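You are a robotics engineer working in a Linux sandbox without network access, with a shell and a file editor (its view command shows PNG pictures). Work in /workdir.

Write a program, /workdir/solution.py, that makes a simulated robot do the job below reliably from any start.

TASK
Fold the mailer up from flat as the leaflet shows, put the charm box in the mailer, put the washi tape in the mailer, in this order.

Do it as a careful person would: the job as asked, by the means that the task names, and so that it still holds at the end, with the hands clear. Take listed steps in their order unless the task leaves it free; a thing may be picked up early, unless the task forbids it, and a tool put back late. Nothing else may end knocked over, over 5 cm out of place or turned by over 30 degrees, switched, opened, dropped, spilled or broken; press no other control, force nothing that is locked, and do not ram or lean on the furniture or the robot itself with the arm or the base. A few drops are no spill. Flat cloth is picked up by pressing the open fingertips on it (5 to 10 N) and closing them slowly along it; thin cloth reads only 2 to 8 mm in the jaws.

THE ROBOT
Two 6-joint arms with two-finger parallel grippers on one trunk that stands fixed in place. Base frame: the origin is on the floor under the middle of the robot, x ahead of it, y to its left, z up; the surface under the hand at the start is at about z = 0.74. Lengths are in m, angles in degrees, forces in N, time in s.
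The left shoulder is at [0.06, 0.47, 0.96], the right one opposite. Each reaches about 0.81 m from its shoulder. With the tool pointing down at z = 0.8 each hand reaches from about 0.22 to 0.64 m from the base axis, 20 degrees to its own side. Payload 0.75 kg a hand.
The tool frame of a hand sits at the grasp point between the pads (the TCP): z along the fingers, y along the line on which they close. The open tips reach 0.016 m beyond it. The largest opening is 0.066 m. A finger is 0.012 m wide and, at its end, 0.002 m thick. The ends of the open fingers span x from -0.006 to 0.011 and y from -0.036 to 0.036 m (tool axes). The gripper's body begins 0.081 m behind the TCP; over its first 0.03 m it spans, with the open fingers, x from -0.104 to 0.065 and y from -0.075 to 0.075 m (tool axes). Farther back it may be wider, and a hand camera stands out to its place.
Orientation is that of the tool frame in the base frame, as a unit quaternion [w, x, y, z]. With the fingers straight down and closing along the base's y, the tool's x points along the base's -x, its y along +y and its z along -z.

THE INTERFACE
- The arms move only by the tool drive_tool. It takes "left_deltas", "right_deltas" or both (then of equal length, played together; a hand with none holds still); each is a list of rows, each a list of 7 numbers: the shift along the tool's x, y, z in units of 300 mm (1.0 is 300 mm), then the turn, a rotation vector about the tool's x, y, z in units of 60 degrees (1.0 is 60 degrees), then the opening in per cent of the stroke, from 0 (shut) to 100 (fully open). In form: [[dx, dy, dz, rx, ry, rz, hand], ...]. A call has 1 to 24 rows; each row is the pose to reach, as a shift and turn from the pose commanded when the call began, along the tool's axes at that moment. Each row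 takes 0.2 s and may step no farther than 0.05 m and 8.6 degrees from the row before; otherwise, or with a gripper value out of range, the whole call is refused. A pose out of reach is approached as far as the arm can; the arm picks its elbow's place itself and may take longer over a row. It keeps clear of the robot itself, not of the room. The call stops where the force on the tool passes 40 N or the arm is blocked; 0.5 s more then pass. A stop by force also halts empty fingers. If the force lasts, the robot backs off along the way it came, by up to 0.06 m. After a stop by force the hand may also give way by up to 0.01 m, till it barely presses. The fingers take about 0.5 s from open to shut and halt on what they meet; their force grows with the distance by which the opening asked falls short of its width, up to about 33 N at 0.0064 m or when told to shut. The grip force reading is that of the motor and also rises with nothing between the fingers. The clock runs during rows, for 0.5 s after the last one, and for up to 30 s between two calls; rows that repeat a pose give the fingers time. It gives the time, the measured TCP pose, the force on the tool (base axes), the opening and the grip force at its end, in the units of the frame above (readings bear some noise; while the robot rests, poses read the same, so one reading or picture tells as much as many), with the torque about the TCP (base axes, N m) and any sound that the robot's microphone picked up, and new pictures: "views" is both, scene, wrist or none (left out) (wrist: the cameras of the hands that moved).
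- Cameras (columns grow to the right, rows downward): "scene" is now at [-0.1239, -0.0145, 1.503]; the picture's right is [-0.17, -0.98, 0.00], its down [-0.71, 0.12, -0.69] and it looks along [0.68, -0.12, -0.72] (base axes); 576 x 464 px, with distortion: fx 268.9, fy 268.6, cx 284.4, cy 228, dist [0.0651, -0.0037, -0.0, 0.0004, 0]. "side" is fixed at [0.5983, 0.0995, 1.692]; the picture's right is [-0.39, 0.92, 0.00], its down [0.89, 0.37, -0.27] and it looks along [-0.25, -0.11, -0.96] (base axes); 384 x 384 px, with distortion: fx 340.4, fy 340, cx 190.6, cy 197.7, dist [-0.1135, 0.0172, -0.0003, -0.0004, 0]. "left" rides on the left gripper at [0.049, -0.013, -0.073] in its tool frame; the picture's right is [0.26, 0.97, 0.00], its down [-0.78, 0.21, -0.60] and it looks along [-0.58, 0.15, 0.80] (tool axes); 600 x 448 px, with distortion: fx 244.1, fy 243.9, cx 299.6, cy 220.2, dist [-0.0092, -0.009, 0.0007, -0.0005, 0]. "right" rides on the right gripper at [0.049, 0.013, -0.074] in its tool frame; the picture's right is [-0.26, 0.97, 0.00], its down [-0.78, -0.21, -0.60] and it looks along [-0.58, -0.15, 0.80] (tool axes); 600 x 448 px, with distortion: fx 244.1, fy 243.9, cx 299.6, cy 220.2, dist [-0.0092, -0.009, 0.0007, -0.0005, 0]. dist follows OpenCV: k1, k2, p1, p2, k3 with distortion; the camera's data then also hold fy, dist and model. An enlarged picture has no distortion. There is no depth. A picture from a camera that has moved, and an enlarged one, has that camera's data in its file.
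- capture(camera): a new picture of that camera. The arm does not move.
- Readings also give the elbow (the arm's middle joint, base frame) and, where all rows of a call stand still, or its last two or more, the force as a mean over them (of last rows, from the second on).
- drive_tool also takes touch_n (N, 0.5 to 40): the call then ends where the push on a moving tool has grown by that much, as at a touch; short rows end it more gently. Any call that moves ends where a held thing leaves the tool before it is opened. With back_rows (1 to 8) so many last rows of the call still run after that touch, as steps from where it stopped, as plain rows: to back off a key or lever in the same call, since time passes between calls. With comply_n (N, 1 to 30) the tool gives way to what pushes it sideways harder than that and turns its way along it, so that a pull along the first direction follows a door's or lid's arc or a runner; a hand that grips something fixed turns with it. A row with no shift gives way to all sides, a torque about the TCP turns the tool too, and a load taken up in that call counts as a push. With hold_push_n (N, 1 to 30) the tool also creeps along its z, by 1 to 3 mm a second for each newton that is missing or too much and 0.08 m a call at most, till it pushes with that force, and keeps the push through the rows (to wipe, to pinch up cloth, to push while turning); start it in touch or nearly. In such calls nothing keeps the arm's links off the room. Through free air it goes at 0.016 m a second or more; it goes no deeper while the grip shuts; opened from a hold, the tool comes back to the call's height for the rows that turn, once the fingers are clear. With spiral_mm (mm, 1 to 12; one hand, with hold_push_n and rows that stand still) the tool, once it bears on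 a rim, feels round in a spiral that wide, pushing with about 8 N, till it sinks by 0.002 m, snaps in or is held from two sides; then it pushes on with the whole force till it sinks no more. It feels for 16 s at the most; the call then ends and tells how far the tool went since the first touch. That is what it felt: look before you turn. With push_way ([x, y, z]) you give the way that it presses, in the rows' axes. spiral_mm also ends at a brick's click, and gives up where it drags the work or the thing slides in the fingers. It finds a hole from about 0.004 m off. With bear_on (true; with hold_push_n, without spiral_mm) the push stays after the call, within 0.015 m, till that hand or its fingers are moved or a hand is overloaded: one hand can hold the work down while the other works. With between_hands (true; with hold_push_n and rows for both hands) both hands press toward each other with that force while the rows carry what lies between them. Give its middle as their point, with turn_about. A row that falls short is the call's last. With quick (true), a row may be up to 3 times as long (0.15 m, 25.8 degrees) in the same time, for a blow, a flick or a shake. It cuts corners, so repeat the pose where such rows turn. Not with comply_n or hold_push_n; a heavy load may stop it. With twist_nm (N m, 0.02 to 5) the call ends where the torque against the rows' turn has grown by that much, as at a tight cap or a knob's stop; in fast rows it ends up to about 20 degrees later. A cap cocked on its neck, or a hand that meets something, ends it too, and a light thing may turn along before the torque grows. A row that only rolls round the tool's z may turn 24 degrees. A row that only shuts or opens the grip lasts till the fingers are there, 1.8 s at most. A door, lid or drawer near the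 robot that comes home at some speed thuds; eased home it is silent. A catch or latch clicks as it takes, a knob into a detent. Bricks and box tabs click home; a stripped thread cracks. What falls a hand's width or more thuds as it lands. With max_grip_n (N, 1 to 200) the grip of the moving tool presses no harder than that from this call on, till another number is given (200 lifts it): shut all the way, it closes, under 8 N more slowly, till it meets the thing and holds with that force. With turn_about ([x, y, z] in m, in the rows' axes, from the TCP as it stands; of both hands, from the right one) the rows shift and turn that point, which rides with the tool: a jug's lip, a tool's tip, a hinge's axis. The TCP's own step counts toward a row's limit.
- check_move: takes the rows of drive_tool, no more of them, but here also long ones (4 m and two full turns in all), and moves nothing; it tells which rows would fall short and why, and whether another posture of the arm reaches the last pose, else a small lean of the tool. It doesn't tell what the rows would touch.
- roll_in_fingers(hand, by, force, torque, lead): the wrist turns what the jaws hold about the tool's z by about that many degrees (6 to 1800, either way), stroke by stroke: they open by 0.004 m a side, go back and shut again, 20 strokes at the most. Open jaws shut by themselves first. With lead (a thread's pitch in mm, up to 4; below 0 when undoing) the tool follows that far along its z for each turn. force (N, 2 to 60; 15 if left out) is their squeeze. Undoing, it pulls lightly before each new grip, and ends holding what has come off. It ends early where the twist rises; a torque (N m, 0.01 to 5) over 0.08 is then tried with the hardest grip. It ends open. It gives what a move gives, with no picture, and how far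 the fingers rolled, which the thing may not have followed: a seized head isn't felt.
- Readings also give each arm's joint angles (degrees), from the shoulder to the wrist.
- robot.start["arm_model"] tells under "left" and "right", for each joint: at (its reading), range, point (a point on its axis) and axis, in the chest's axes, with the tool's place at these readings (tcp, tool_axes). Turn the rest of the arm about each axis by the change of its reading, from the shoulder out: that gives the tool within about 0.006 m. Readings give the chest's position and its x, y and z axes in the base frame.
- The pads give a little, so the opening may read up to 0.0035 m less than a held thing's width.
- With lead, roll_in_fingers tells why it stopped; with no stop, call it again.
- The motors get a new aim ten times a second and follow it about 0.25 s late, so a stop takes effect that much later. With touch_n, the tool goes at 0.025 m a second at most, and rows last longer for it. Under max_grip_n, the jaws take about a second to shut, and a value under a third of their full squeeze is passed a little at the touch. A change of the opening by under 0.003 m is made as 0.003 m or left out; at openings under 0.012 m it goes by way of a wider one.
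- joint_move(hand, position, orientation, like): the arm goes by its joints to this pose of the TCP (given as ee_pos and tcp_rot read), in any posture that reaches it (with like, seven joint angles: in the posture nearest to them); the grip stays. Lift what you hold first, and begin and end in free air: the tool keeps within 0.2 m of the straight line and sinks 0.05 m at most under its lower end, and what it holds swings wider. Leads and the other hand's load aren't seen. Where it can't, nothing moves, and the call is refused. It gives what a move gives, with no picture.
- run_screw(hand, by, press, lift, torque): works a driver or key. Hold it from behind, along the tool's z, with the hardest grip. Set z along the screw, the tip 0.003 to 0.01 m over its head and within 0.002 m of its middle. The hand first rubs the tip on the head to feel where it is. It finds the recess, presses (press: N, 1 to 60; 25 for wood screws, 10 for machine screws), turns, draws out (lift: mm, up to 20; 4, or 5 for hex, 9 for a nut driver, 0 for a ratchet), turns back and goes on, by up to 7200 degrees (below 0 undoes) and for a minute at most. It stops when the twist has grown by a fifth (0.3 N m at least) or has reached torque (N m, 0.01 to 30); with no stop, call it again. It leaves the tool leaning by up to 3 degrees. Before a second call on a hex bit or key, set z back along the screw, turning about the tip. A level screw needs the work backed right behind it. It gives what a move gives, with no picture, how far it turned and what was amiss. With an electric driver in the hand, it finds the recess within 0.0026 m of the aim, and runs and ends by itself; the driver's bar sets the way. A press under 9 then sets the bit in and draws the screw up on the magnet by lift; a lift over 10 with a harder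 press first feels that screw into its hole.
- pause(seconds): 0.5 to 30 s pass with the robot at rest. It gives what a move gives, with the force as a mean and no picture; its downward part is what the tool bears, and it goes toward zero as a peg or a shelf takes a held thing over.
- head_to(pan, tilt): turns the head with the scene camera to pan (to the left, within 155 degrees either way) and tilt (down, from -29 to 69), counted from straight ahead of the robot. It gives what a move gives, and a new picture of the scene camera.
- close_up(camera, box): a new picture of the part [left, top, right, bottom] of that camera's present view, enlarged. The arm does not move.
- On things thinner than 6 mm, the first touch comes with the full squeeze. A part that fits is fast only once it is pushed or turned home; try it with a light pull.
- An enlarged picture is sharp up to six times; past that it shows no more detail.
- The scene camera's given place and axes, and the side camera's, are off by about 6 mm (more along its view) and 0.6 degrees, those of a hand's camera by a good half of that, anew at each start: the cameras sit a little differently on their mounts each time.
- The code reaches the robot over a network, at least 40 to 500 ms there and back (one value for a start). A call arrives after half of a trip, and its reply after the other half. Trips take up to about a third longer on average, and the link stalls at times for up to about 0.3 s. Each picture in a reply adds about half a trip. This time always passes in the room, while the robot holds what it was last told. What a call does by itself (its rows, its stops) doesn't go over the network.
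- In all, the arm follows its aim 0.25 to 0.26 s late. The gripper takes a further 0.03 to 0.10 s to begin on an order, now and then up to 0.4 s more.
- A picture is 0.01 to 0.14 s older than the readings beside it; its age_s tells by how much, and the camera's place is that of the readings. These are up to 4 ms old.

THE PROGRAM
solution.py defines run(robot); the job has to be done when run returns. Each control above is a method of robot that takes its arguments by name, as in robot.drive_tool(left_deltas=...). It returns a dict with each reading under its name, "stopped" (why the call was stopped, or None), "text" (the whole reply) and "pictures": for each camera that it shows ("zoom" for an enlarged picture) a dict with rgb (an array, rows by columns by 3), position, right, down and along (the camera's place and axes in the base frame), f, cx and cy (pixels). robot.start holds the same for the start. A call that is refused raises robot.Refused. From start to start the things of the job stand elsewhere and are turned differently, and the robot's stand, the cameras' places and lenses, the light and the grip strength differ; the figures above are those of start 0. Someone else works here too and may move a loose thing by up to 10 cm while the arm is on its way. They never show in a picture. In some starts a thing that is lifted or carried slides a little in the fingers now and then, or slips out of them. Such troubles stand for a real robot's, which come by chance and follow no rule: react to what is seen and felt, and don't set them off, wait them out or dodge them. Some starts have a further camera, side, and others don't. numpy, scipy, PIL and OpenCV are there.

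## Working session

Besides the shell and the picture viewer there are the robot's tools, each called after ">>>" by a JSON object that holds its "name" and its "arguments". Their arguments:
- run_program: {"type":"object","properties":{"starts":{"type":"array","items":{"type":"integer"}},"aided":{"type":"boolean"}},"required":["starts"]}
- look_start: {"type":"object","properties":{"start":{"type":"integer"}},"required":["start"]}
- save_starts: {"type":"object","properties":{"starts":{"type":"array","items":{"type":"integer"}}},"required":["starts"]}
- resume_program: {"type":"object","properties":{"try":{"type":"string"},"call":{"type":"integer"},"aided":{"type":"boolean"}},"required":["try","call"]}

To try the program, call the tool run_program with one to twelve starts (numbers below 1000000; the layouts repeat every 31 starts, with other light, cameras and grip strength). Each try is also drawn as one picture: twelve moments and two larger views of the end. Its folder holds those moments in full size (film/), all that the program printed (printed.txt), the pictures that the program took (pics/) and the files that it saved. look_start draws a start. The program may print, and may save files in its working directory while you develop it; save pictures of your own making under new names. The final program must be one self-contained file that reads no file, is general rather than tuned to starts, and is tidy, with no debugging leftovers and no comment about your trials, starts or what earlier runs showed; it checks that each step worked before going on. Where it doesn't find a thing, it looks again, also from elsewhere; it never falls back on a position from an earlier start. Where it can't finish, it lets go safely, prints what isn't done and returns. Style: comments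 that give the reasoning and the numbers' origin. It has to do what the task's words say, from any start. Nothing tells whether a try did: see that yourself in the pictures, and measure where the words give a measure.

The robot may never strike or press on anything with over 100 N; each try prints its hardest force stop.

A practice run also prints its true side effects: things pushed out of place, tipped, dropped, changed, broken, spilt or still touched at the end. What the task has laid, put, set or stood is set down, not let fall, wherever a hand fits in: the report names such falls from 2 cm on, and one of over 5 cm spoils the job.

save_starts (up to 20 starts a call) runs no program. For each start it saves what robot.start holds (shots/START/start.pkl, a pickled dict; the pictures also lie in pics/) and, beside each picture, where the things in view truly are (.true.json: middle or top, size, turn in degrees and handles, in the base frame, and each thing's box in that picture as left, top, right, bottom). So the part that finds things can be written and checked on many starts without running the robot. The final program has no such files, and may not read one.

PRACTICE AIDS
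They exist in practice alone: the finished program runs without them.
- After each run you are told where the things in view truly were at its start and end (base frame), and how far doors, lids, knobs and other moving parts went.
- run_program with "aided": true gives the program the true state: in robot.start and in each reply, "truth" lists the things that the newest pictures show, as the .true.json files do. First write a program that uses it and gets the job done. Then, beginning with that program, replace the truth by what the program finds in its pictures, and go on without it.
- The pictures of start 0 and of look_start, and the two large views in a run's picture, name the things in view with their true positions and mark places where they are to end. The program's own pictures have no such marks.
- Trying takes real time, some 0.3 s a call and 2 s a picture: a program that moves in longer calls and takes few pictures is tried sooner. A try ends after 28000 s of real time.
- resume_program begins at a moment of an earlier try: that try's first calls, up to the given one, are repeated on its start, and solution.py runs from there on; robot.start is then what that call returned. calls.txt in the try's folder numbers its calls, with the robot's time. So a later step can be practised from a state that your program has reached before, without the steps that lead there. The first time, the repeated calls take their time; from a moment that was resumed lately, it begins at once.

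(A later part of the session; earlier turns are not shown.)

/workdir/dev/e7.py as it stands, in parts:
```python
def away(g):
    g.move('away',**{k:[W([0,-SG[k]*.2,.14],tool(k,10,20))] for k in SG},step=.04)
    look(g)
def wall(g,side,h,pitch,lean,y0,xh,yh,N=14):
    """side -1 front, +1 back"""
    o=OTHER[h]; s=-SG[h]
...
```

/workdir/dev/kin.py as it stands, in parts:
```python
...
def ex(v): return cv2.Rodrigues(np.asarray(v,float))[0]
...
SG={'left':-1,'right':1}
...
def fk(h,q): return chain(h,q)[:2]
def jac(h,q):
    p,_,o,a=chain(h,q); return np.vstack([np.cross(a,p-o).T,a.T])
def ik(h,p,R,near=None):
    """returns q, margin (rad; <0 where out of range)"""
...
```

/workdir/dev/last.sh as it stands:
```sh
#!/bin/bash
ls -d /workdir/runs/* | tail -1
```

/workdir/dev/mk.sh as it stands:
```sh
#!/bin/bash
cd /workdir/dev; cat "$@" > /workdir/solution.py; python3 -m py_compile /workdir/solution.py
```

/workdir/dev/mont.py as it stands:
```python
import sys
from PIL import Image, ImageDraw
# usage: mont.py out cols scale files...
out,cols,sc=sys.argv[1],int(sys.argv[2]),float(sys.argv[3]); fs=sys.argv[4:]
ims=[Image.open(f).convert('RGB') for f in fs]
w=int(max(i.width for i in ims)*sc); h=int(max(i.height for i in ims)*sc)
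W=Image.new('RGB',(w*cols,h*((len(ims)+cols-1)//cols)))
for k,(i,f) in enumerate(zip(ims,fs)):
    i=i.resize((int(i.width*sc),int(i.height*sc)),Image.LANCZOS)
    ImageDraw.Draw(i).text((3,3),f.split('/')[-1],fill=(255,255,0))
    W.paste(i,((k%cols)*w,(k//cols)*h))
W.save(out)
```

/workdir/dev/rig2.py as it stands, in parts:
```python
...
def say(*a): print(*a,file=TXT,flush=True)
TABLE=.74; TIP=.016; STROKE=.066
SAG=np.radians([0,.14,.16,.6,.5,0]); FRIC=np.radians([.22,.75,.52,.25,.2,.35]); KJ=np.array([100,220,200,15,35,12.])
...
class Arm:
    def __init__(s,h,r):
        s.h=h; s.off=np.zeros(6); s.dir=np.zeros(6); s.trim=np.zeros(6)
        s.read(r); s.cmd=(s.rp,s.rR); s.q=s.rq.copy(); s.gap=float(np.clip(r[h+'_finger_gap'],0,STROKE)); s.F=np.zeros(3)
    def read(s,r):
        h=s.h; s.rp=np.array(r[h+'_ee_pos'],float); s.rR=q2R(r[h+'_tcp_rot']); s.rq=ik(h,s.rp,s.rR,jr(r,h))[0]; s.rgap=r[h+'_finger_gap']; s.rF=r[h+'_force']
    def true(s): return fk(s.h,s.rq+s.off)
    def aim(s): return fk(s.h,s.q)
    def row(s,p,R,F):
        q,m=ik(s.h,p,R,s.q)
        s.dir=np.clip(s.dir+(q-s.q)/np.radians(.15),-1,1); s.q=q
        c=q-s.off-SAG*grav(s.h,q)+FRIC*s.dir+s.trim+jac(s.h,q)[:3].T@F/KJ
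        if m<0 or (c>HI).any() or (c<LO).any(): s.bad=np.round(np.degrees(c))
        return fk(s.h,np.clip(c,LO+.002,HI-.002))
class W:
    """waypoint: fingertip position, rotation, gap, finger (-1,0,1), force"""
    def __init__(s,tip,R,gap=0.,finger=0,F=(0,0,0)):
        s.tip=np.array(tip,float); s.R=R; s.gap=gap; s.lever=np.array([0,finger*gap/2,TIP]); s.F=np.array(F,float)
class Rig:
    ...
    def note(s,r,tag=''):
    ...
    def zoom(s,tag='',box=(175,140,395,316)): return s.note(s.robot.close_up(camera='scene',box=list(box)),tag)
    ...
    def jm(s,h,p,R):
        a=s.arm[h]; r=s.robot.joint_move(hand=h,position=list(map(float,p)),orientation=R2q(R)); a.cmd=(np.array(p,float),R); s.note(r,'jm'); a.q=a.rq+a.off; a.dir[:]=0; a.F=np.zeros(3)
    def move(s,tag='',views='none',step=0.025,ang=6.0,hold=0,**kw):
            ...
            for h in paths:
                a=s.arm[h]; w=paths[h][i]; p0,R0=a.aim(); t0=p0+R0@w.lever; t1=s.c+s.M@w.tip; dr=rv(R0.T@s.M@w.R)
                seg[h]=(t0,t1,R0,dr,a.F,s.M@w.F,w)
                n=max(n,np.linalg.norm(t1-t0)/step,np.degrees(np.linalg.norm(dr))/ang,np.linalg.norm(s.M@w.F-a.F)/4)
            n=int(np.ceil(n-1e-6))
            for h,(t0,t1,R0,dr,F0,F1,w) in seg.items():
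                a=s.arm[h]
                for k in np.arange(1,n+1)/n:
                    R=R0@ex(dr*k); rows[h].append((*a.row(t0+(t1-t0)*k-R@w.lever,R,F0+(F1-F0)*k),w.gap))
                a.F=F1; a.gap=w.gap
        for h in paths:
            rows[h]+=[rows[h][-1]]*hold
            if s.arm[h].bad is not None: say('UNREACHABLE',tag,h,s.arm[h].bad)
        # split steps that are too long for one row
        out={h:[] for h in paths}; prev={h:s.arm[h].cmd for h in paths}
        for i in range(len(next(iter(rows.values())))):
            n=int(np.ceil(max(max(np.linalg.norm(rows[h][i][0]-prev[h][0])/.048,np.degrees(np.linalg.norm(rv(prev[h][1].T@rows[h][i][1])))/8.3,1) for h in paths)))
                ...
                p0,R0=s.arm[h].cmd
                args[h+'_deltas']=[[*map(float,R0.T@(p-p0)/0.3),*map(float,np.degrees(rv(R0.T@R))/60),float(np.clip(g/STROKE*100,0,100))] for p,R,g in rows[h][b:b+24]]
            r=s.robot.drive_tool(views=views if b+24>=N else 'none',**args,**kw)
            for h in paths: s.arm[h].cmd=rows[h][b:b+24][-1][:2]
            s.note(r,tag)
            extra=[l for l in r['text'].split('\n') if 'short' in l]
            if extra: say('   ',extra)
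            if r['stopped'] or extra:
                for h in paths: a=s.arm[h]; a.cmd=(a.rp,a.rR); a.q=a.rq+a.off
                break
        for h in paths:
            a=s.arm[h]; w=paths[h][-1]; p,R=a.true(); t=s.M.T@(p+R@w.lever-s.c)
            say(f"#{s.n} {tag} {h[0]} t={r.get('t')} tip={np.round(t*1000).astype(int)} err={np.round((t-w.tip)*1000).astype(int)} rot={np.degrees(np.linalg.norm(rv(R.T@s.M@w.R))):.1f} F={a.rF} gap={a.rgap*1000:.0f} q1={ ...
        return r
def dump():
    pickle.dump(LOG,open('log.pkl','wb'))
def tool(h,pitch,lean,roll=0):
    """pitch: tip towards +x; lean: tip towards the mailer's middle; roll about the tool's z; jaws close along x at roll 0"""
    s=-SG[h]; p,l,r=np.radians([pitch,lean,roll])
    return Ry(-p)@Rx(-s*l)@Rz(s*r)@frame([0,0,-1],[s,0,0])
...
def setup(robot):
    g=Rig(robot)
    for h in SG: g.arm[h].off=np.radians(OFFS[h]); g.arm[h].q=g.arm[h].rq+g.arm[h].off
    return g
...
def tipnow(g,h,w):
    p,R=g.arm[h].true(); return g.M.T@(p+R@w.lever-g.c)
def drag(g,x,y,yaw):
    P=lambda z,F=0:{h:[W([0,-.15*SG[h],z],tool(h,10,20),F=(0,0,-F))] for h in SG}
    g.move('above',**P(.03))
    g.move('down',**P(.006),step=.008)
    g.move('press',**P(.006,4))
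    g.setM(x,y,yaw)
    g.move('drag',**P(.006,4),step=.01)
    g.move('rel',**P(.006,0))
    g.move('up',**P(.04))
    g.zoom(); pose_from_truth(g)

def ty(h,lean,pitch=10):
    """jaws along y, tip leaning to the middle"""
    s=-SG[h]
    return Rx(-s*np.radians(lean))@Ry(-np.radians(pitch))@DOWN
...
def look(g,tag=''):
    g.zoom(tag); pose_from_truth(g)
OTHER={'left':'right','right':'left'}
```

```bash
cd /workdir/dev; python3 - <<'EOF'
s=open('rig2.py').read()
s=s.replace("""    def row(s,p,R,F):""","""    def row(s,p,R,F,lever=np.zeros(3)):""")
s=s.replace("jac(s.h,q)[:3].T@F/KJ","jac(s.h,q).T@np.r_[F,np.cross(R@lever,F)]/KJ")
s=s.replace("R,F0+(F1-F0)*k),w.gap)","R,F0+(F1-F0)*k,w.lever),w.cgap)")
s=s.replace("def __init__(s,tip,R,gap=0.,finger=0,F=(0,0,0)):\n        s.tip","def __init__(s,tip,R,gap=0.,finger=0,F=(0,0,0),cgap=None):\n        s.cgap=gap if cgap is None else cgap; s.tip")
s=s.replace("""                for h in paths: a=s.arm[h]; a.cmd=(a.rp,a.rR); a.q=a.rq+a.off
""","""                for h in (SG if r['stopped'] else paths): a=s.arm[h]; a.cmd=(a.rp,a.rR); a.q=a.rq+a.off; a.F=np.zeros(3)
""")
s=s.replace("gap={a.rgap*1000:.0f}","gap={a.rgap*1000:.1f}/{r[h+'_gripper_force']:.0f}")
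s+='''
def away(g):
    g.move('away',**{k:[W([0,-SG[k]*.2,.14],tool(k,10,20))] for k in SG},step=.04)
    look(g)
'''
open('rig2.py','w').write(s)
EOF
cat > e8.py <<'EOF'
def pry(g,h,R0,p,n,L,top=45,N=12,F=18):
    """R0: level tool, jaws along n; p hinge point"""
    n=np.array([*n,0.]); p=np.array([*p,0.])+.003*n; ax=np.cross(n,[0,0,1]); out=int(np.sign(R0[:,1]@n))
    R=lambda a:ex(ax*np.radians(a))@R0
    I=lambda a,z,f=0,gap=STROKE,cgap=None,k=1:W(p+[0,0,z],R(a),gap,-out,(0,0,-f),cgap)
    O=lambda a,z,f=0:W(p+n*STROKE+[0,0,z],R(a),STROKE,out,(0,0,-f))
    g.move('above',**{h:[O(-8,.08)]},step=.04)
    g.move('touchO',**{h:[O(-8,.02),O(-8,.002),O(-8,.002,3)]},step=.01)
    zo=tipnow(g,h,O(0,0))[2]
    g.move('touchI',**{h:[O(-8,zo+.008),I(4,zo+.012),I(4,zo+.002),I(4,zo+.002,5)]},step=.01)
    zi=tipnow(g,h,I(0,0))[2]
    a0=np.degrees(np.arcsin((zo-zi)/STROKE)); say('zo zi a0',zo,zi,a0)
    g.move('press',**{h:[I(a0,zi,5),I(a0-.7,zi,F)]},step=.01)
    say('   tips',tipnow(g,h,I(0,0))*1000,tipnow(g,h,O(0,0))*1000)
    G=L-.004
    g.move('close',**{h:[I(a0-.7,zi,F,G,0)]},hold=3,max_grip_n=N,views='wrist')
    for A in ((15,),(30,),(top,)):
        g.move('pry',**{h:[I(a,zi,F,G,0) for a in A]},ang=4,views='wrist')
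    g.move('open',**{h:[I(top,zi,4,G,STROKE)]},hold=1,max_grip_n=200)
    g.move('up',**{h:[I(top+5,zi+.01),W(p-.03*n+[0,0,.06],R(top),STROKE,-out),W(p+[0,0,.1],R(0),STROKE,-out)]},views='wrist')
    return zo
def push(g,side,h,pitch,lean,y0,xh,yh,z0):
    o=OTHER[h]; s=-SG[h]
    Ro=tool(o,10,30); H=lambda z,F=0,Fx=0,Fy=0:W([xh,yh,z],Ro,0,0,(Fx,Fy,-F))
    R=tool(h,pitch,lean); fing=int(np.sign(R[0,1]*side)); L=.0615
    P=lambda d,z,gap=STROKE,F=(0,0),y=y0:W([side*(.0665+d),y,z],R,gap,fing,(side*F[0],0,F[1]))
    pp=np.radians(4-side*pitch)
    def under(a,d=.018,gap=.05,T=4):
        t=np.radians(a); e=L*np.array([np.cos(t),np.sin(t)])+.0015*np.array([np.sin(t),1-np.cos(t)])
        f=np.array([np.sin(pp),np.cos(pp)]) if t<np.pi/2-pp else np.array([np.cos(t),np.sin(t)])
        p=e-d*f+[0,z0-.002]; return P(*p,gap,(-T*np.sin(t),T*np.cos(t)))
    g.move('above',**{o:[H(.09)],h:[P(L+.006,.09)]},step=.04)
    g.move('down',**{o:[H(.025),H(.007),H(.007,12)],h:[P(L+.006,.04),P(L+.006,z0+.012),P(L+.002,z0+.012)]},step=.012)
    g.move('under',**{h:[under(30,T=0)]},step=.01,views='wrist')
    g.move('fold',**{h:[under(a) for a in (35,45,55)]},step=.01,views='wrist')
    g.move('fold',**{h:[under(a,gap=.04) for a in (65,75,85,95)]},step=.01,views='wrist')
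    g.move('fold',**{h:[under(a,gap=.04) for a in (105,)]},step=.01,views='wrist')
    g.move('fold',**{h:[under(a,gap=.04) for a in (112,)]},step=.01,views='wrist')
    g.move('back',**{h:[under(75,gap=.04,T=0)]},step=.01,views='wrist')
    g.move('up',**{h:[P(.015,.1,.04)],o:[H(.007)]},step=.02)
    g.move('up',**{o:[H(.1)]},step=.03)
    away(g)
def run(robot):
    g=setup(robot)
    g.note(robot.head_to(pan=0,tilt=55))
    for h in SG: g.jm(h,[0.40,-0.26*SG[h],.90],tool(h,10,20))
    look(g)
    drag(g,.425,0.0,np.radians(20))
    away(g)
    z0=pry(g,'right',tool('right',0,20),(-.0665,-.06),(-1,0),.0615)
    away(g)
    push(g,-1,'right',25,20,-.05,.03,.02,z0)
    z0=pry(g,'left',tool('left',0,25),(.0665,.06),(1,0),.0615)
    away(g)
    push(g,1,'left',-20,28,.05,-.015,-.02,z0)
    dump()
EOF
./mk.sh kin.py rig2.py e8.py
```

```text
(no output)
```

>>> {"name": "run_program", "arguments": {"starts": [2], "aided": true}}

```text
start 2: the program ran to its end; ended at 113 s after 61 calls; force stops 0; side effects: none; picture: runs/015_start2/film.png
truly, at the start (base frame, m): mailer middle [0.482, -0.019, 0.741], turned -91.0 degrees; charm box middle [0.616, 0.357, 0.753], turned 58.0 degrees; mailer inside top [0.486, -0.019, 0.743], turned -91.0 degrees; washi tape middle [0.471, -0.331, 0.75], turned 118.0 degrees; mailer right front ear middle [0.382, -0.151, 0.741], turned to 0.0 degrees (shut 90.0, open 0.0); mailer right outer wall middle [0.479, -0.159, 0.741], turned to 0.0 degrees (shut 90.0, open 0.0); mailer right wall top middle [0.478, -0.193, 0.741], turned to 0.0 degrees (shut 90.0, open 0.0); mailer front wall middle [0.384, -0.016, 0.741], turned to 0.0 degrees (shut 90.0, open 0.0); mailer right inner wall middle [0.477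, -0.228, 0.741], turned to 0.0 degrees (shut 90.0, open 0.0); mailer right back ear middle [0.576, -0.156, 0.741], turned to 0.0 degrees (shut 90.0, open 0.0); sequin pot middle [0.58, -0.33, 0.759], turned -90.0 degrees; mailer left front ear middle [0.389, 0.119, 0.741], turned to 0.0 degrees (shut 90.0, open 0.0); mailer back wall middle [0.581, -0.021, 0.741], turned to 0.0 degrees (shut 90.0, open 0.0)
truly, at the end (base frame, m): mailer middle [0.369, -0.02, 0.741], turned -65.0 degrees; charm box middle [0.616, 0.357, 0.753], turned 58.0 degrees; mailer inside top [0.372, -0.018, 0.743], turned -65.0 degrees; washi tape middle [0.471, -0.331, 0.75], turned 118.0 degrees; mailer right inner wall middle [0.457, -0.21, 0.742], turned to -0.1 degrees (shut 90.0, open 0.0); mailer left inner wall middle [0.281, 0.17, 0.742], turned to 0.4 degrees (shut 90.0, open 0.0); mailer right wall top middle [0.442, -0.178, 0.742], turned to 0.0 degrees (shut 90.0, open 0.0); mailer left wall top middle [0.295, 0.139, 0.742], turned to 0.4 degrees (shut 90.0, open 0.0); mailer left outer wall middle [0.31, 0.107, 0.742], turned to 0.0 degrees (shut 90.0, open 0.0); mailer right outer wall middle [0.428, -0.147, 0.742], turned to 0.4 degrees (shut 90.0, open 0.0); mailer left front ear middle [0.224, 0.062, 0.741], turned to -0.2 degrees (shut 90.0, open 0.0); mailer right front ear middle [0.338, -0.183, 0.742], turned to 0.7 degrees (shut 90.0, open 0.0); mailer left back ear middle [0.4, 0.143, 0.742], turned to 0.3 degrees (shut 90.0, open 0.0); mailer right back ear middle [0.513, -0.101, 0.742], turned to 0.9 degrees (shut 90.0, open 0.0); sequin pot middle [0.58, -0.33, 0.759], turned -90.0 degrees; mailer front wall middle [0.28, -0.061, 0.742], turned to 0.1 degrees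 (shut 90.0, open 0.0)
truly, parts that move: mailer right front ear turns from 90 (shut) to 0 (open) degrees: 0 at the start, 0 to 0.7 on the way, 0.7 at the end; mailer right outer wall turns from 90 (shut) to 0 (open) degrees: 0 at the start, 0 to 0.5 on the way, 0.4 at the end; mailer right wall top turns from 90 (shut) to 0 (open) degrees: 0 at the start, -0.2 to 0.4 on the way, 0 at the end; mailer front wall turns from 90 (shut) to 0 (open) degrees: 0 at the start, -1.1 to 0.3 on the way, 0.1 at the end; mailer right inner wall turns from 90 (shut) to 0 (open) degrees: 0 at the start, -0.5 to 0.2 on the way, -0.1 at the end; mailer right back ear turns from 90 (shut) to 0 (open) degrees: 0 at the start, -0.1 to 0.9 on the way, 0.9 at the end; mailer left front ear turns from 90 (shut) to 0 (open) degrees: 0 at the start, -0.2 to 0.4 on the way, -0.2 at the end; mailer back wall turns from 90 (shut) to 0 (open) degrees: 0 at the start, -0.2 to 0.5 on the way, 0 at the end
```

```bash
cd /workdir; d=$(dev/last.sh); tail -n +21 $d/log.txt | grep -v away; ls $d/pics | grep png | tr '\n' ' '
```

```text
   #13  truth [0.439, -0.003, 0.742] -75.0 0 
mailer [ 0.4388 -0.003   0.74  ] 14.709961612668033
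#14 above r t=22.9 tip=[-136  -61   78] err=[-1 -1 -2] rot=0.2 F=[0.3, 0.0, 1.7] gap=66.1/0 q1=24 q4=35 
#15 touchO r t=25.6 tip=[-137  -61    2] err=[-2 -1  0] rot=0.4 F=[-1.4, -3.0, 10.8] gap=66.1/0 q1=34 q4=25 
#16 touchI r t=27.8 tip=[-68 -61   5] err=[ 2 -1  1] rot=0.2 F=[-3.0, -4.0, 9.9] gap=65.4/0 q1=39 q4=42 
zo zi a0 0.002051540599106505 0.0053037762306179514 -2.8244677013051454
#17 press r t=29.9 tip=[-69 -61   5] err=[ 0 -1  0] rot=0.7 F=[8.6, 8.5, 12.1] gap=65.0/0 q1=36 q4=32 
   tips [-69.4946 -61.3323   5.2684] [-135.4052  -61.0515    1.8454]
   #18 close truth [0.435, -0.004, 0.742] -76.0 0 
#18 close r t=31.5 tip=[-75 -61   4] err=[-5 -1 -1] rot=2.0 F=[-5.3, -6.5, 28.1] gap=57.8/11 q1=36 q4=33 
   #19 pry truth [0.433, -0.007, 0.742] -76.0 0 
#19 pry r t=34.1 tip=[-67 -63   2] err=[ 2 -3 -4] rot=2.8 F=[0.0, 2.2, 19.6] gap=35.0/0 q1=45 q4=58 
   #20 pry truth [0.422, -0.016, 0.742] -77.0 0 
#20 pry r t=36.0 tip=[-66 -70 -10] err=[  3 -10 -15] rot=4.7 F=[-1.0, 1.2, 15.5] gap=0.0/13 q1=55 q4=78 
   #21 pry truth [0.422, -0.017, 0.742] -77.0 0 
#21 pry r t=37.9 tip=[-71 -72 -17] err=[ -1 -12 -22] rot=6.5 F=[-8.8, -3.7, 16.1] gap=0.0/12 q1=69 q4=99 
#22 open r t=40.0 tip=[-67 -64   6] err=[ 3 -4  1] rot=1.6 F=[-3.5, -4.5, 8.2] gap=65.0/0 q1=68 q4=101 
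UNREACHABLE up right [ 37.  77.  11.  39. 118. -48.]
   #23 up truth [0.425, -0.004, 0.866] -70.0 25 FW=-1 LIW=-2 LOW=-4 LWT=-2
#23 up r t=43.4 tip=[-68 -63  98] err=[ 1 -3 -2] rot=0.5 F=[5.4, 4.2, -2.5] gap=66.1/0 q1=26 q4=48 
   #25  truth [0.395, -0.005, 0.742] -62.0 0 LBE=1
mailer [ 0.3948 -0.005   0.74  ] 27.72627776512414
#26 above l t=48.0 tip=[29 21 91] err=[-1  1  1] rot=0.2 F=[-5.1, 5.5, 0.6] gap=0.0/22 q1=32 q4=26 
#26 above r t=48.0 tip=[-134  -48   91] err=[0 2 1] rot=0.3 F=[3.7, 4.7, -1.6] gap=66.1/0 q1=14 q4=17 
#27 down l t=51.4 tip=[30 19 11] err=[ 0 -1  4] rot=0.4 F=[-2.6, 3.5, 21.2] gap=0.0/22 q1=42 q4=17 
#27 down r t=51.4 tip=[-131  -48   13] err=[-1  2 -1] rot=0.4 F=[-2.9, -3.5, 1.4] gap=66.1/0 q1=26 q4=8 
   #28 under truth [0.397, -0.008, 0.741] -62.0 0 LBE=1
#28 under r t=52.6 tip=[-114  -50   15] err=[-2  0 -1] rot=0.5 F=[-3.5, -2.3, 2.1] gap=50.2/0 q1=27 q4=9 
   #29 fold truth [0.397, -0.008, 0.741] -62.0 0 LBE=1
#29 fold r t=54.7 tip=[-83 -51  44] err=[12 -1  9] rot=2.3 F=[-0.9, 0.3, -3.4] gap=50.2/0 q1=26 q4=11 
   #30 fold truth [0.397, -0.008, 0.741] -62.0 0 LBE=1
#30 fold r t=56.6 tip=[-55 -54  49] err=[ 9 -4  3] rot=1.6 F=[-3.6, -4.6, 1.7] gap=39.9/0 q1=28 q4=15 
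   #31 fold truth [0.397, -0.008, 0.741] -62.0 0 LBE=1
#31 fold r t=57.9 tip=[-50 -53  46] err=[ 7 -3  2] rot=1.8 F=[-5.0, -3.3, 1.5] gap=39.9/0 q1=29 q4=15 
   #32 fold truth [0.397, -0.008, 0.741] -62.0 0 LBE=1
#32 fold r t=59.2 tip=[-45 -55  44] err=[ 6 -5  2] rot=1.3 F=[-3.9, -4.4, 1.4] gap=39.9/0 q1=30 q4=16 
   #33 back truth [0.397, -0.008, 0.741] -62.0 0 LBE=1
#33 back r t=61.0 tip=[-79 -51  43] err=[ 0 -1  0] rot=0.3 F=[3.9, 4.4, -3.5] gap=39.9/0 q1=26 q4=14 
#34 up l t=62.7 tip=[30 16 11] err=[ 0 -4  4] rot=0.7 F=[-0.9, 1.6, 4.7] gap=0.0/22 q1=42 q4=16 
#34 up r t=62.7 tip=[-82 -50  99] err=[ 0  0 -1] rot=0.2 F=[0.0, -0.2, -3.7] gap=39.9/0 q1=19 q4=21 
#35 up l t=64.4 tip=[29 21 99] err=[-1  1 -1] rot=0.3 F=[0.1, 0.2, -3.1] gap=0.0/22 q1=31 q4=28 
   #37  truth [0.398, -0.01, 0.741] -62.0 0 LBE=1
mailer [ 0.398  -0.0096  0.74  ] 27.581894148103665
#38 above l t=68.8 tip=[137  61  78] err=[ 2  1 -2] rot=0.3 F=[-6.7, 3.7, 0.5] gap=65.7/0 q1=35 q4=44 
#39 touchO l t=71.5 tip=[139  58   7] err=[ 3 -2  5] rot=0.6 F=[-4.3, 2.9, 12.1] gap=65.4/0 q1=44 q4=36 
#40 touchI l t=73.8 tip=[69 59 10] err=[ 0 -1  0] rot=0.5 F=[0.5, -0.3, 8.7] gap=65.7/0 q1=41 q4=26 
zo zi a0 0.007407328450074968 0.009795487625503307 -2.0736563337931977
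#41 press l t=75.9 tip=[69 59 10] err=[ 0 -1  0] rot=3.0 F=[0.6, -3.8, 20.1] gap=65.7/0 q1=43 q4=32 
   tips [69.4024 58.9179  9.5541] [135.3333  56.1391   8.3691]
   #42 close truth [0.396, -0.007, 0.742] -62.0 0 LBE=1
#42 close l t=77.6 tip=[72 63 10] err=[3 3 0] rot=3.3 F=[6.5, -5.2, 14.8] gap=58.1/9 q1=42 q4=31 
   #43 pry truth [0.399, -0.004, 0.742] -62.0 0 LBE=1
#43 pry l t=80.2 tip=[58 66  5] err=[-11   6  -5] rot=2.7 F=[0.6, -3.7, 12.7] gap=21.7/0 q1=39 q4=22 
   #44 pry truth [0.407, 0.007, 0.742] -63.0 0 LBE=1
#44 pry l t=82.0 tip=[63 71 -5] err=[ -6  11 -15] rot=2.3 F=[-2.8, 0.3, 17.3] gap=0.0/23 q1=40 q4=26 
   #45 pry truth [0.406, 0.008, 0.742] -63.0 0 LBE=1
#45 pry l t=83.9 tip=[ 66  74 -11] err=[ -4  14 -21] rot=4.4 F=[4.5, -3.3, 12.5] gap=0.0/22 q1=43 q4=38 
#46 open l t=85.9 tip=[86 69 10] err=[17  9  0] rot=2.5 F=[-1.7, 7.5, 13.7] gap=64.2/0 q1=42 q4=41 
   #47 up truth [0.369, -0.02, 0.742] -65.0 0 RBE=1 RFE=1
#47 up l t=89.2 tip=[71 60 99] err=[ 2  0 -1] rot=0.4 F=[-5.3, 3.7, 0.7] gap=66.1/0 q1=32 q4=40 
   #49  truth [0.369, -0.02, 0.742] -65.0 0 RBE=1 RFE=1
mailer [ 0.3687 -0.0202  0.74  ] 24.838416659640675
#50 above l t=94.0 tip=[133  51  91] err=[-1  1  1] rot=0.2 F=[-5.3, 2.2, 0.1] gap=66.1/0 q1=36 q4=53 
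#50 above r t=94.0 tip=[-14 -18  88] err=[ 1  2 -2] rot=0.2 F=[0.8, 0.1, 1.5] gap=0.0/23 q1=30 q4=40 
#51 down l t=97.1 tip=[131  51  19] err=[1 1 0] rot=0.2 F=[6.5, -4.3, -3.1] gap=66.1/0 q1=44 q4=46 
#51 down r t=97.1 tip=[-16 -19   6] err=[-1  1 -1] rot=2.0 F=[-3.6, -2.1, 16.3] gap=0.0/22 q1=40 q4=32 
   #52 under truth [0.369, -0.02, 0.741] -65.0 0 RBE=1 RFE=1
#52 under l t=98.7 tip=[113  50  19] err=[ 0  0 -1] rot=0.3 F=[4.5, -3.9, -2.6] gap=50.2/0 q1=44 q4=45 
   #53 fold truth [0.369, -0.02, 0.741] -65.0 0 RBE=1 RFE=1
#53 fold l t=100.7 tip=[83 47 42] err=[-13  -3   2] rot=1.3 F=[5.1, -3.4, -3.7] gap=50.2/0 q1=40 q4=45 
   #54 fold truth [0.369, -0.02, 0.741] -65.0 0 RBE=1 RFE=1
#54 fold l t=102.6 tip=[48 50 48] err=[-16   0  -3] rot=1.9 F=[4.6, -4.0, -3.2] gap=39.9/0 q1=37 q4=43 
   #55 fold truth [0.369, -0.02, 0.741] -65.0 0 RBE=1 RFE=1
#55 fold l t=103.8 tip=[41 50 46] err=[-16   0  -4] rot=2.1 F=[6.0, -4.0, -3.9] gap=39.9/0 q1=37 q4=43 
   #56 fold truth [0.369, -0.02, 0.741] -65.0 0 RBE=1 RFE=1
#56 fold l t=105.1 tip=[37 51 43] err=[-14   1  -5] rot=2.1 F=[6.2, -3.7, -2.3] gap=39.9/0 q1=37 q4=42 
   #57 back truth [0.369, -0.02, 0.741] -65.0 0 RBE=1 RFE=1
#57 back l t=106.8 tip=[79 50 46] err=[-1  0 -2] rot=0.2 F=[-5.7, 2.8, 1.4] gap=39.9/0 q1=39 q4=44 
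#58 up l t=108.5 tip=[78 52 98] err=[-3  2 -2] rot=0.3 F=[-1.2, -0.2, -3.5] gap=39.9/0 q1=33 q4=49 
#58 up r t=108.5 tip=[-15 -18   8] err=[0 2 1] rot=0.7 F=[-2.4, -1.6, 1.2] gap=0.0/22 q1=40 q4=32 
#59 up r t=110.2 tip=[-17 -19 100] err=[-2  1  0] rot=0.4 F=[-0.2, -0.1, -2.8] gap=0.0/22 q1=29 q4=41 
   #61  truth [0.369, -0.02, 0.741] -65.0 0 RBE=1 RFE=1
mailer [ 0.3688 -0.02    0.74  ] 24.93367056848516
000_left.png 000_right.png 000_scene.png 000_side.png 001_scene.png 005_zoom.png 014_zoom.png 016_zoom.png 022_right.png 024_right.png 025_right.png 026_right.png 029_right.png 032_zoom.png 036_right.png 037_right.png 038_right.png 040_right.png 041_right.png 042_right.png 047_zoom.png 054_left.png 055_left.png 056_left.png 058_left.png 060_left.png 063_zoom.png 067_left.png 068_left.png 069_left.png 071_left.png 072_left.png 073_left.png 078_zoom.png 
```

```bash
cd /workdir; d=$(dev/last.sh)/pics; python3 dev/mont.py /tmp/m.png 3 0.8 $d/022_right.png $d/024_right.png $d/026_right.png $d/029_right.png $d/054_left.png $d/055_left.png
```

```text
(no output)
```

View /tmp/m.png

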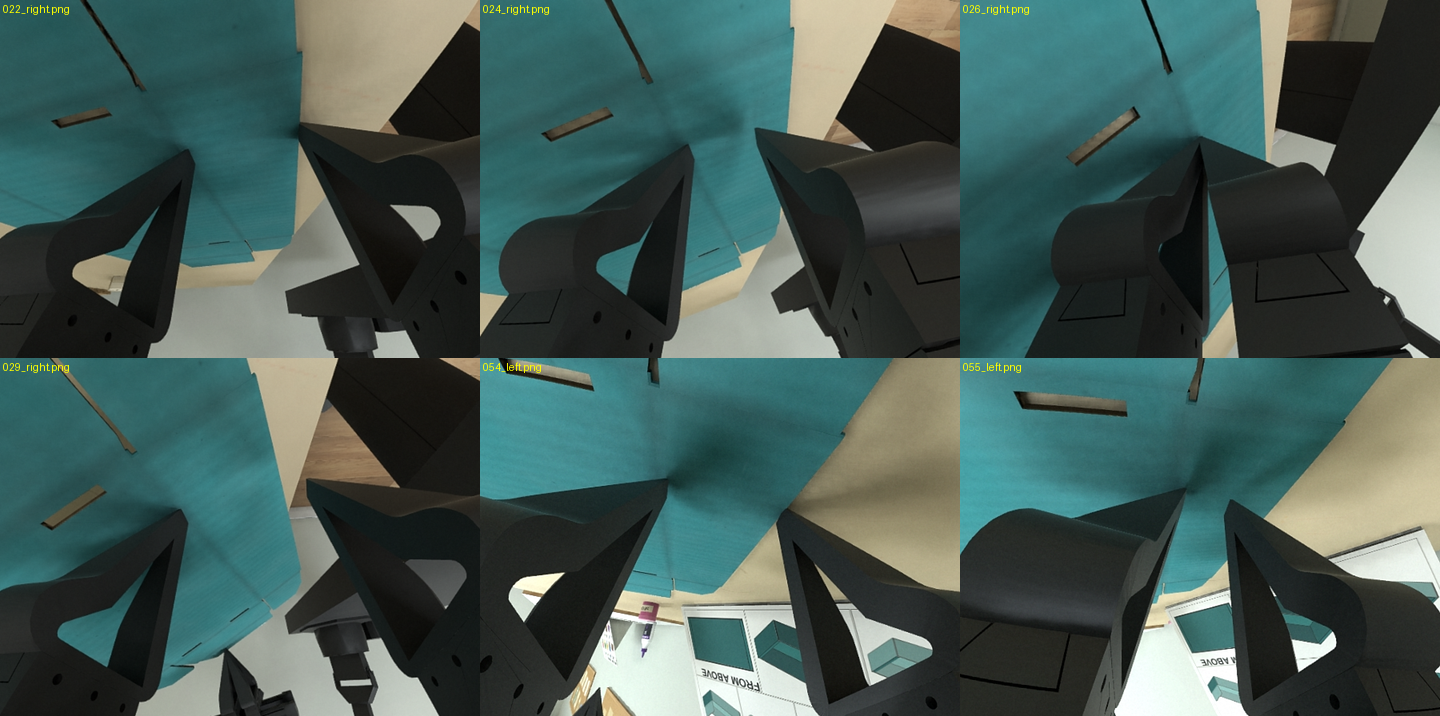

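```bash
cd /workdir/dev; python3 - <<'EOF'
s=open('rig2.py').read()
s=s.replace("def true(s): return fk(s.h,s.rq+s.off)\n    def aim(s): return fk(s.h,s.q)",
"def true(s):\n        p,R=fk(s.h,s.rq+s.off); return p-DZ[s.h],R\n    def aim(s):\n        p,R=fk(s.h,s.q); return p-DZ[s.h],R")
s=s.replace("q,m=ik(s.h,p,R,s.q)","q,m=ik(s.h,p+DZ[s.h],R,s.q)")
s=s.replace("TABLE=.74;","DZ={'left':np.array([0,0,.0045]),'right':np.array([0,0,.0008])}\nTABLE=.74;")
s=s.replace("tool(h,10,20),F=(0,0,-F))] for h in SG}","tool(h,10,20),F=(0,0,-F))] for h in SG}").replace("P(.006","P(.004")
open('rig2.py','w').write(s)
EOF
cat > e9.py <<'EOF'
L=.0615
cs=lambda a:np.array([np.cos(np.radians(a)),np.sin(np.radians(a))])
def squeeze(g,top=60,N=9):
    P=lambda u,z,Fz=0,N=0:{h:[W([0,-u*SG[h],z],ty(h,30,0),STROKE,-SG[h],(0,N*SG[h],-Fz))] for h in SG}
    cat=lambda *a:{h:sum((x[h] for x in a),[]) for h in SG}
    g.move('above',**P(.247,.05),step=.04)
    g.move('down',**cat(P(.247,.012),P(.247,.0)),step=.01)
    g.move('push',**cat(P(.234,.0),P(.234,0,0,N)),step=.005)
    for A in ((10,20,30),(40,50,top)):
        g.move('lift',**cat(*[P(.173+L*cs(a)[0],.001+L*cs(a)[1],0,N*cs(a)[0]) for a in A]),step=.01,views='wrist')
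    g.move('rel',**cat(P(.173+L*cs(top)[0],.001+L*cs(top)[1]),P(.24,.07)),step=.015)
def wrench(g,h,side,y0,lean,p0,other=None):
    """p0 entry pitch magnitude"""
    R=lambda a:tool(h,-side*(90-a),lean); fing=int(np.sign(R(90)[0,1]*side))
    P=lambda d,z,a,gap,cg=None:W([side*(.0665+d),y0,z],R(a),gap,fing,cgap=cg)
    a0=90-p0; D=.025; ze=.032
    e=np.array([L,ze])-D*cs(a0-4); fin=(L-D)*cs(a0)+[.0015,.001]
    g.move('above',**{h:[P(L+.008,.08,a0,STROKE)]},step=.04)
    g.move('enter',**{h:[P(L+.008,e[1],a0,STROKE),P(*e,a0,STROKE)]},step=.012,views='both')
    g0=D*np.tan(np.radians(a0))+.004
    g.move('trap',**{h:[P(*e,a0,g0)]},hold=1,views='wrist')
    way=[P(*(e+(fin-e)*[k*k,k]),a0,max(.003,g0*(1-k)),g0*(1-k)) for k in (.33,.67,1)]
    g.move('close',**{h:way},**other,step=.012,hold=2,views='both')
    A=lambda a:P(*((L-D)*cs(a)+[.0015,.001]),a,.003,0)
    return A
def run(robot):
    g=setup(robot)
    g.note(robot.head_to(pan=0,tilt=55))
    for h in SG: g.jm(h,[0.40,-0.26*SG[h],.90],tool(h,10,20))
    look(g)
    drag(g,.415,0.01,np.radians(6))
    away(g)
    squeeze(g)
    away(g)
    E=lambda u,z:W([0,u,z],ty('left',45,0),.04,1)
    g.move('end',left=[E(.245,.06),E(.245,.008),E(.21,.008)],step=.015,views='wrist')
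    g.move('endlift',left=[E(.208,.04),E(.2,.088)],step=.015,views='both')
    A=wrench(g,'right',-1,0,15,40,{'left':[E(.207,.05),E(.215,.03),E(.26,.03)]})
    g.move('away',left=[E(.26,.12)],step=.04)
    for a in (70,90,100,108):
        g.move('fold',right=[A(a)],ang=5,views='both' if a==108 else 'wrist')
    g.move('back',right=[A(90)],ang=5,views='both')
    g.move('back',right=[A(80)],ang=5,views='both')
    g.move('back',right=[A(70)],ang=5,views='both')
    dump()
EOF
./mk.sh kin.py rig2.py e9.py
```

```text
(no output)
```

>>> {"name": "run_program", "arguments": {"starts": [2], "aided": true}}

```text
start 2: the program ran to its end; ended at 75 s after 35 calls; force stops 0; side effects: none; picture: runs/016_start2/film.png
truly, at the start (base frame, m): mailer middle [0.482, -0.019, 0.741], turned -91.0 degrees; charm box middle [0.616, 0.357, 0.753], turned 58.0 degrees; mailer inside top [0.486, -0.019, 0.743], turned -91.0 degrees; washi tape middle [0.471, -0.331, 0.75], turned 118.0 degrees; mailer right front ear middle [0.382, -0.151, 0.741], turned to 0.0 degrees (shut 90.0, open 0.0); mailer right outer wall middle [0.479, -0.159, 0.741], turned to 0.0 degrees (shut 90.0, open 0.0); mailer right wall top middle [0.478, -0.193, 0.741], turned to 0.0 degrees (shut 90.0, open 0.0); mailer front wall middle [0.384, -0.016, 0.741], turned to 0.0 degrees (shut 90.0, open 0.0); mailer right inner wall middle [0.477, -0.228, 0.741], turned to 0.0 degrees (shut 90.0, open 0.0); mailer right back ear middle [0.576, -0.156, 0.741], turned to 0.0 degrees (shut 90.0, open 0.0); sequin pot middle [0.58, -0.33, 0.759], turned -90.0 degrees; mailer left front ear middle [0.389, 0.119, 0.741], turned to 0.0 degrees (shut 90.0, open 0.0); mailer back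 wall middle [0.581, -0.021, 0.741], turned to 0.0 degrees (shut 90.0, open 0.0)
truly, at the end (base frame, m): mailer middle [0.436, -0.001, 0.741], turned -86.0 degrees; charm box middle [0.616, 0.357, 0.753], turned 58.0 degrees; mailer inside top [0.44, -0.001, 0.743], turned -86.0 degrees; washi tape middle [0.471, -0.331, 0.75], turned 118.0 degrees; mailer front wall middle [0.338, -0.007, 0.742], turned to 0.0 degrees (shut 90.0, open 0.0); mailer right front ear middle [0.348, -0.142, 0.742], turned to 0.0 degrees (shut 90.0, open 0.0); mailer left front ear middle [0.331, 0.127, 0.742], turned to 0.1 degrees (shut 90.0, open 0.0); mailer left inner wall middle [0.423, 0.207, 0.742], turned to -0.3 degrees (shut 90.0, open 0.0); mailer right outer wall middle [0.445, -0.141, 0.742], turned to 0.3 degrees (shut 90.0, open 0.0); mailer left wall top middle [0.425, 0.173, 0.742], turned to -0.3 degrees (shut 90.0, open 0.0); mailer left outer wall middle [0.428, 0.138, 0.742], turned to 0.3 degrees (shut 90.0, open 0.0); mailer back wall middle [0.534, 0.005, 0.742], turned to 0.0 degrees (shut 90.0, open 0.0); mailer right wall top middle [0.447, -0.176, 0.742], turned to -0.3 degrees (shut 90.0, open 0.0); mailer left back ear middle [0.524, 0.139, 0.742], turned to 0.1 degrees (shut 90.0, open 0.0); mailer right inner wall middle [0.45, -0.21, 0.742], turned to -0.3 degrees (shut 90.0, open 0.0); mailer right back ear middle [0.541, -0.13, 0.742], turned to 0.0 degrees (shut 90.0, open 0.0)
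truly, parts that move: mailer right front ear turns from 90 (shut) to 0 (open) degrees: 0 at the start, 0 to 0 on the way, 0 at the end; mailer right outer wall turns from 90 (shut) to 0 (open) degrees: 0 at the start, 0 to 0.5 on the way, 0.3 at the end; mailer right wall top turns from 90 (shut) to 0 (open) degrees: 0 at the start, -0.3 to 0.2 on the way, -0.3 at the end; mailer front wall turns from 90 (shut) to 0 (open) degrees: 0 at the start, 0 to 0 on the way, 0 at the end; mailer right inner wall turns from 90 (shut) to 0 (open) degrees: 0 at the start, -0.3 to 0 on the way, -0.3 at the end; mailer right back ear turns from 90 (shut) to 0 (open) degrees: 0 at the start, 0 to 0 on the way, 0 at the end; mailer left front ear turns from 90 (shut) to 0 (open) degrees: 0 at the start, 0 to 0.1 on the way, 0.1 at the end; mailer back wall turns from 90 (shut) to 0 (open) degrees: 0 at the start, 0 to 0 on the way, 0 at the end
```

```bash
cd /workdir; d=$(dev/last.sh); tail -n +21 $d/log.txt | grep -v away; ls $d/pics | grep png | tr '\n' ' '
```

```text
   #13  truth [0.432, 0.002, 0.742] -86.0 0 
mailer [0.4318 0.0023 0.74  ] 3.692525951424231
#14 above l t=25.0 tip=[  0 246  49] err=[ 0 -1 -1] rot=0.3 F=[1.0, -0.6, 2.2] gap=66.1/0 q1=23 q4=41 
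#14 above r t=25.0 tip=[   0 -247   50] err=[0 0 0] rot=0.1 F=[0.6, 0.0, 2.3] gap=65.7/0 q1=28 q4=45 
#15 down l t=27.4 tip=[ -1 246  -1] err=[-1 -1 -1] rot=0.1 F=[1.1, -0.9, 4.0] gap=66.1/0 q1=30 q4=36 
#15 down r t=27.4 tip=[   0 -248    0] err=[ 0 -1  0] rot=0.6 F=[-1.0, -1.0, 6.2] gap=65.7/0 q1=35 q4=40 
#16 push l t=29.5 tip=[  4 239   0] err=[4 5 0] rot=2.1 F=[-7.1, 16.4, 2.3] gap=66.1/1 q1=31 q4=36 
#16 push r t=29.5 tip=[   7 -240    1] err=[ 7 -6  1] rot=3.6 F=[-1.8, -16.0, 3.0] gap=66.1/1 q1=35 q4=39 
   #17 lift truth [0.436, -0.001, 0.741] -86.0 0 
#17 lift l t=31.6 tip=[ -5 208  38] err=[ -5 -18   6] rot=2.9 F=[-0.9, 0.5, -4.6] gap=66.1/0 q1=27 q4=39 
#17 lift r t=31.6 tip=[  -7 -203   38] err=[-7 23  7] rot=3.3 F=[-0.5, -0.1, -3.4] gap=65.7/0 q1=31 q4=43 
   #18 lift truth [0.436, -0.001, 0.741] -86.0 0 
#18 lift l t=34.1 tip=[ -2 193  59] err=[ -2 -10   4] rot=1.9 F=[-0.1, -0.2, -4.2] gap=66.1/0 q1=25 q4=41 
#18 lift r t=34.1 tip=[  -3 -189   57] err=[-3 14  3] rot=2.3 F=[0.2, -0.8, -2.8] gap=65.7/0 q1=30 q4=44 
#19 rel l t=36.3 tip=[  0 239  70] err=[ 0 -1  0] rot=0.3 F=[5.3, -2.7, -2.7] gap=66.1/0 q1=21 q4=44 
#19 rel r t=36.3 tip=[   1 -241   70] err=[ 1 -1  0] rot=0.4 F=[5.4, 3.0, -1.6] gap=65.7/0 q1=26 q4=47 
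   #21  truth [0.436, -0.001, 0.741] -86.0 0 
mailer [ 0.4363 -0.001   0.74  ] 3.4450253245510387
   #22 end truth [0.436, -0.001, 0.741] -86.0 0 
#22 end l t=46.8 tip=[  0 209   8] err=[ 0 -1  0] rot=0.5 F=[-3.5, 1.3, 2.8] gap=39.9/0 q1=35 q4=44 
   #23 endlift truth [0.436, -0.001, 0.741] -86.0 0 
#23 endlift l t=49.4 tip=[  2 200  88] err=[2 0 0] rot=0.4 F=[-0.5, 0.1, -4.0] gap=39.9/0 q1=23 q4=47 
#24 above r t=52.0 tip=[-134    0   82] err=[2 0 2] rot=0.2 F=[-1.6, -4.7, 2.4] gap=65.7/0 q1=27 q4=31 
   #25 enter truth [0.436, -0.001, 0.741] -86.0 0 
#25 enter r t=54.7 tip=[-111    1   14] err=[0 1 0] rot=0.4 F=[-2.2, -4.7, 1.8] gap=65.7/0 q1=38 q4=26 
   #26 trap truth [0.436, -0.001, 0.741] -86.0 0 
#26 trap r t=56.4 tip=[-110    0   12] err=[ 0  0 -2] rot=0.2 F=[0.5, 0.6, 2.2] gap=33.8/0 q1=39 q4=26 
   #27 close truth [0.436, -0.001, 0.741] -86.0 0 
#27 close l t=59.9 tip=[ -2 259  29] err=[-2 -1 -1] rot=0.4 F=[4.1, -0.5, -3.4] gap=39.9/0 q1=30 q4=48 
#27 close r t=59.9 tip=[-94   2  30] err=[-2  2  1] rot=0.2 F=[-0.3, 0.1, -2.2] gap=0.0/23 q1=38 q4=26 
   #29 fold truth [0.436, -0.001, 0.741] -86.0 0 
#29 fold r t=63.7 tip=[-78  -2  36] err=[ 2 -2  1] rot=0.4 F=[-3.8, -5.9, 1.0] gap=0.0/22 q1=37 q4=26 
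   #30 fold truth [0.436, -0.001, 0.741] -86.0 0 
#30 fold r t=65.6 tip=[-67  -1  38] err=[ 1 -1  0] rot=0.5 F=[-5.2, -6.0, 2.2] gap=0.0/22 q1=44 q4=48 
   #31 fold truth [0.436, -0.001, 0.741] -86.0 0 
#31 fold r t=67.2 tip=[-61  -1  38] err=[ 1 -1  1] rot=0.2 F=[-6.3, -6.3, 1.3] gap=0.0/23 q1=50 q4=61 
   #32 fold truth [0.436, -0.001, 0.741] -86.0 0 
#32 fold r t=68.6 tip=[-56  -2  37] err=[ 1 -2  1] rot=0.2 F=[-7.3, -7.1, 1.9] gap=0.0/23 q1=56 q4=73 
   #33 back truth [0.436, -0.001, 0.741] -86.0 0 
#33 back r t=70.7 tip=[-68  -1  37] err=[ 0 -1  0] rot=0.5 F=[4.5, 6.8, -3.1] gap=0.0/23 q1=44 q4=49 
   #34 back truth [0.436, -0.001, 0.741] -86.0 0 
#34 back r t=72.5 tip=[-74  -1  37] err=[ 1 -1  0] rot=0.2 F=[4.3, 6.9, -3.1] gap=0.0/23 q1=40 q4=36 
   #35 back truth [0.436, -0.001, 0.741] -86.0 0 
#35 back r t=74.2 tip=[-80  -1  34] err=[ 0 -1 -1] rot=0.2 F=[3.7, 6.2, -4.1] gap=0.0/22 q1=37 q4=27 
000_left.png 000_right.png 000_scene.png 000_side.png 001_scene.png 005_zoom.png 014_zoom.png 016_zoom.png 021_left.png 021_right.png 023_left.png 023_right.png 027_zoom.png 028_left.png 030_left.png 030_scene.png 032_right.png 032_scene.png 033_right.png 034_left.png 034_right.png 034_scene.png 036_right.png 037_right.png 039_right.png 040_right.png 040_scene.png 041_right.png 041_scene.png 042_right.png 042_scene.png 043_right.png 043_scene.png 
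```

```bash
cd /workdir/dev; cat > e10.py <<'EOF'
L=.0615
cs=lambda a:np.array([np.cos(np.radians(a)),np.sin(np.radians(a))])
def trial(g,lean,N,Fz,step):
    say('TRIAL',lean,N,Fz,step)
    P=lambda u,z,Fz=0,N=0:{h:[W([0,-u*SG[h],z],ty(h,lean,0),STROKE,-SG[h],(0,N*SG[h],-Fz))] for h in SG}
    cat=lambda *a:{h:sum((x[h] for x in a),[]) for h in SG}
    g.move('down',**cat(P(.245,.03),P(.245,.008),P(.245,.0),P(.245,0,1)),step=.012)
    g.move('push',**cat(P(.234,.0,1),P(.234,0,Fz,N+Fz*.7)),step=.005)
    g.move('lift',**cat(P(.234,0,0,N),P(.234,.012,0,N),P(.231,.024,0,N)),step=step)
    g.zoom()
    T=g.truth; print(lean,N,Fz,step,[T.get('mailer %s %s'%(h,n),{}).get('now') for h in SG for n in('outer wall','wall top','inner wall')])
    g.move('rel',**cat(P(.232,.024),P(.245,.03)),step=.015)
    look(g)
def run(robot):
    g=setup(robot)
    g.note(robot.head_to(pan=0,tilt=55))
    for h in SG: g.jm(h,[0.40,-0.26*SG[h],.90],tool(h,10,20))
    look(g)
    drag(g,.415,0.01,np.radians(3))
    away(g)
    g.move('pre',**{h:[W([0,-.245*SG[h],.05],ty(h,30,0),STROKE,-SG[h])] for h in SG},step=.04)
    for lean in (30,10,45):
        for N,Fz,step in((8,4,.003),(8,4,.012),(8,0,.003),(4,4,.003),(12,4,.003),(4,0,.012)):
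            trial(g,lean,N,Fz,step)
    dump()
EOF
./mk.sh kin.py rig2.py e10.py
```

```text
(no output)
```

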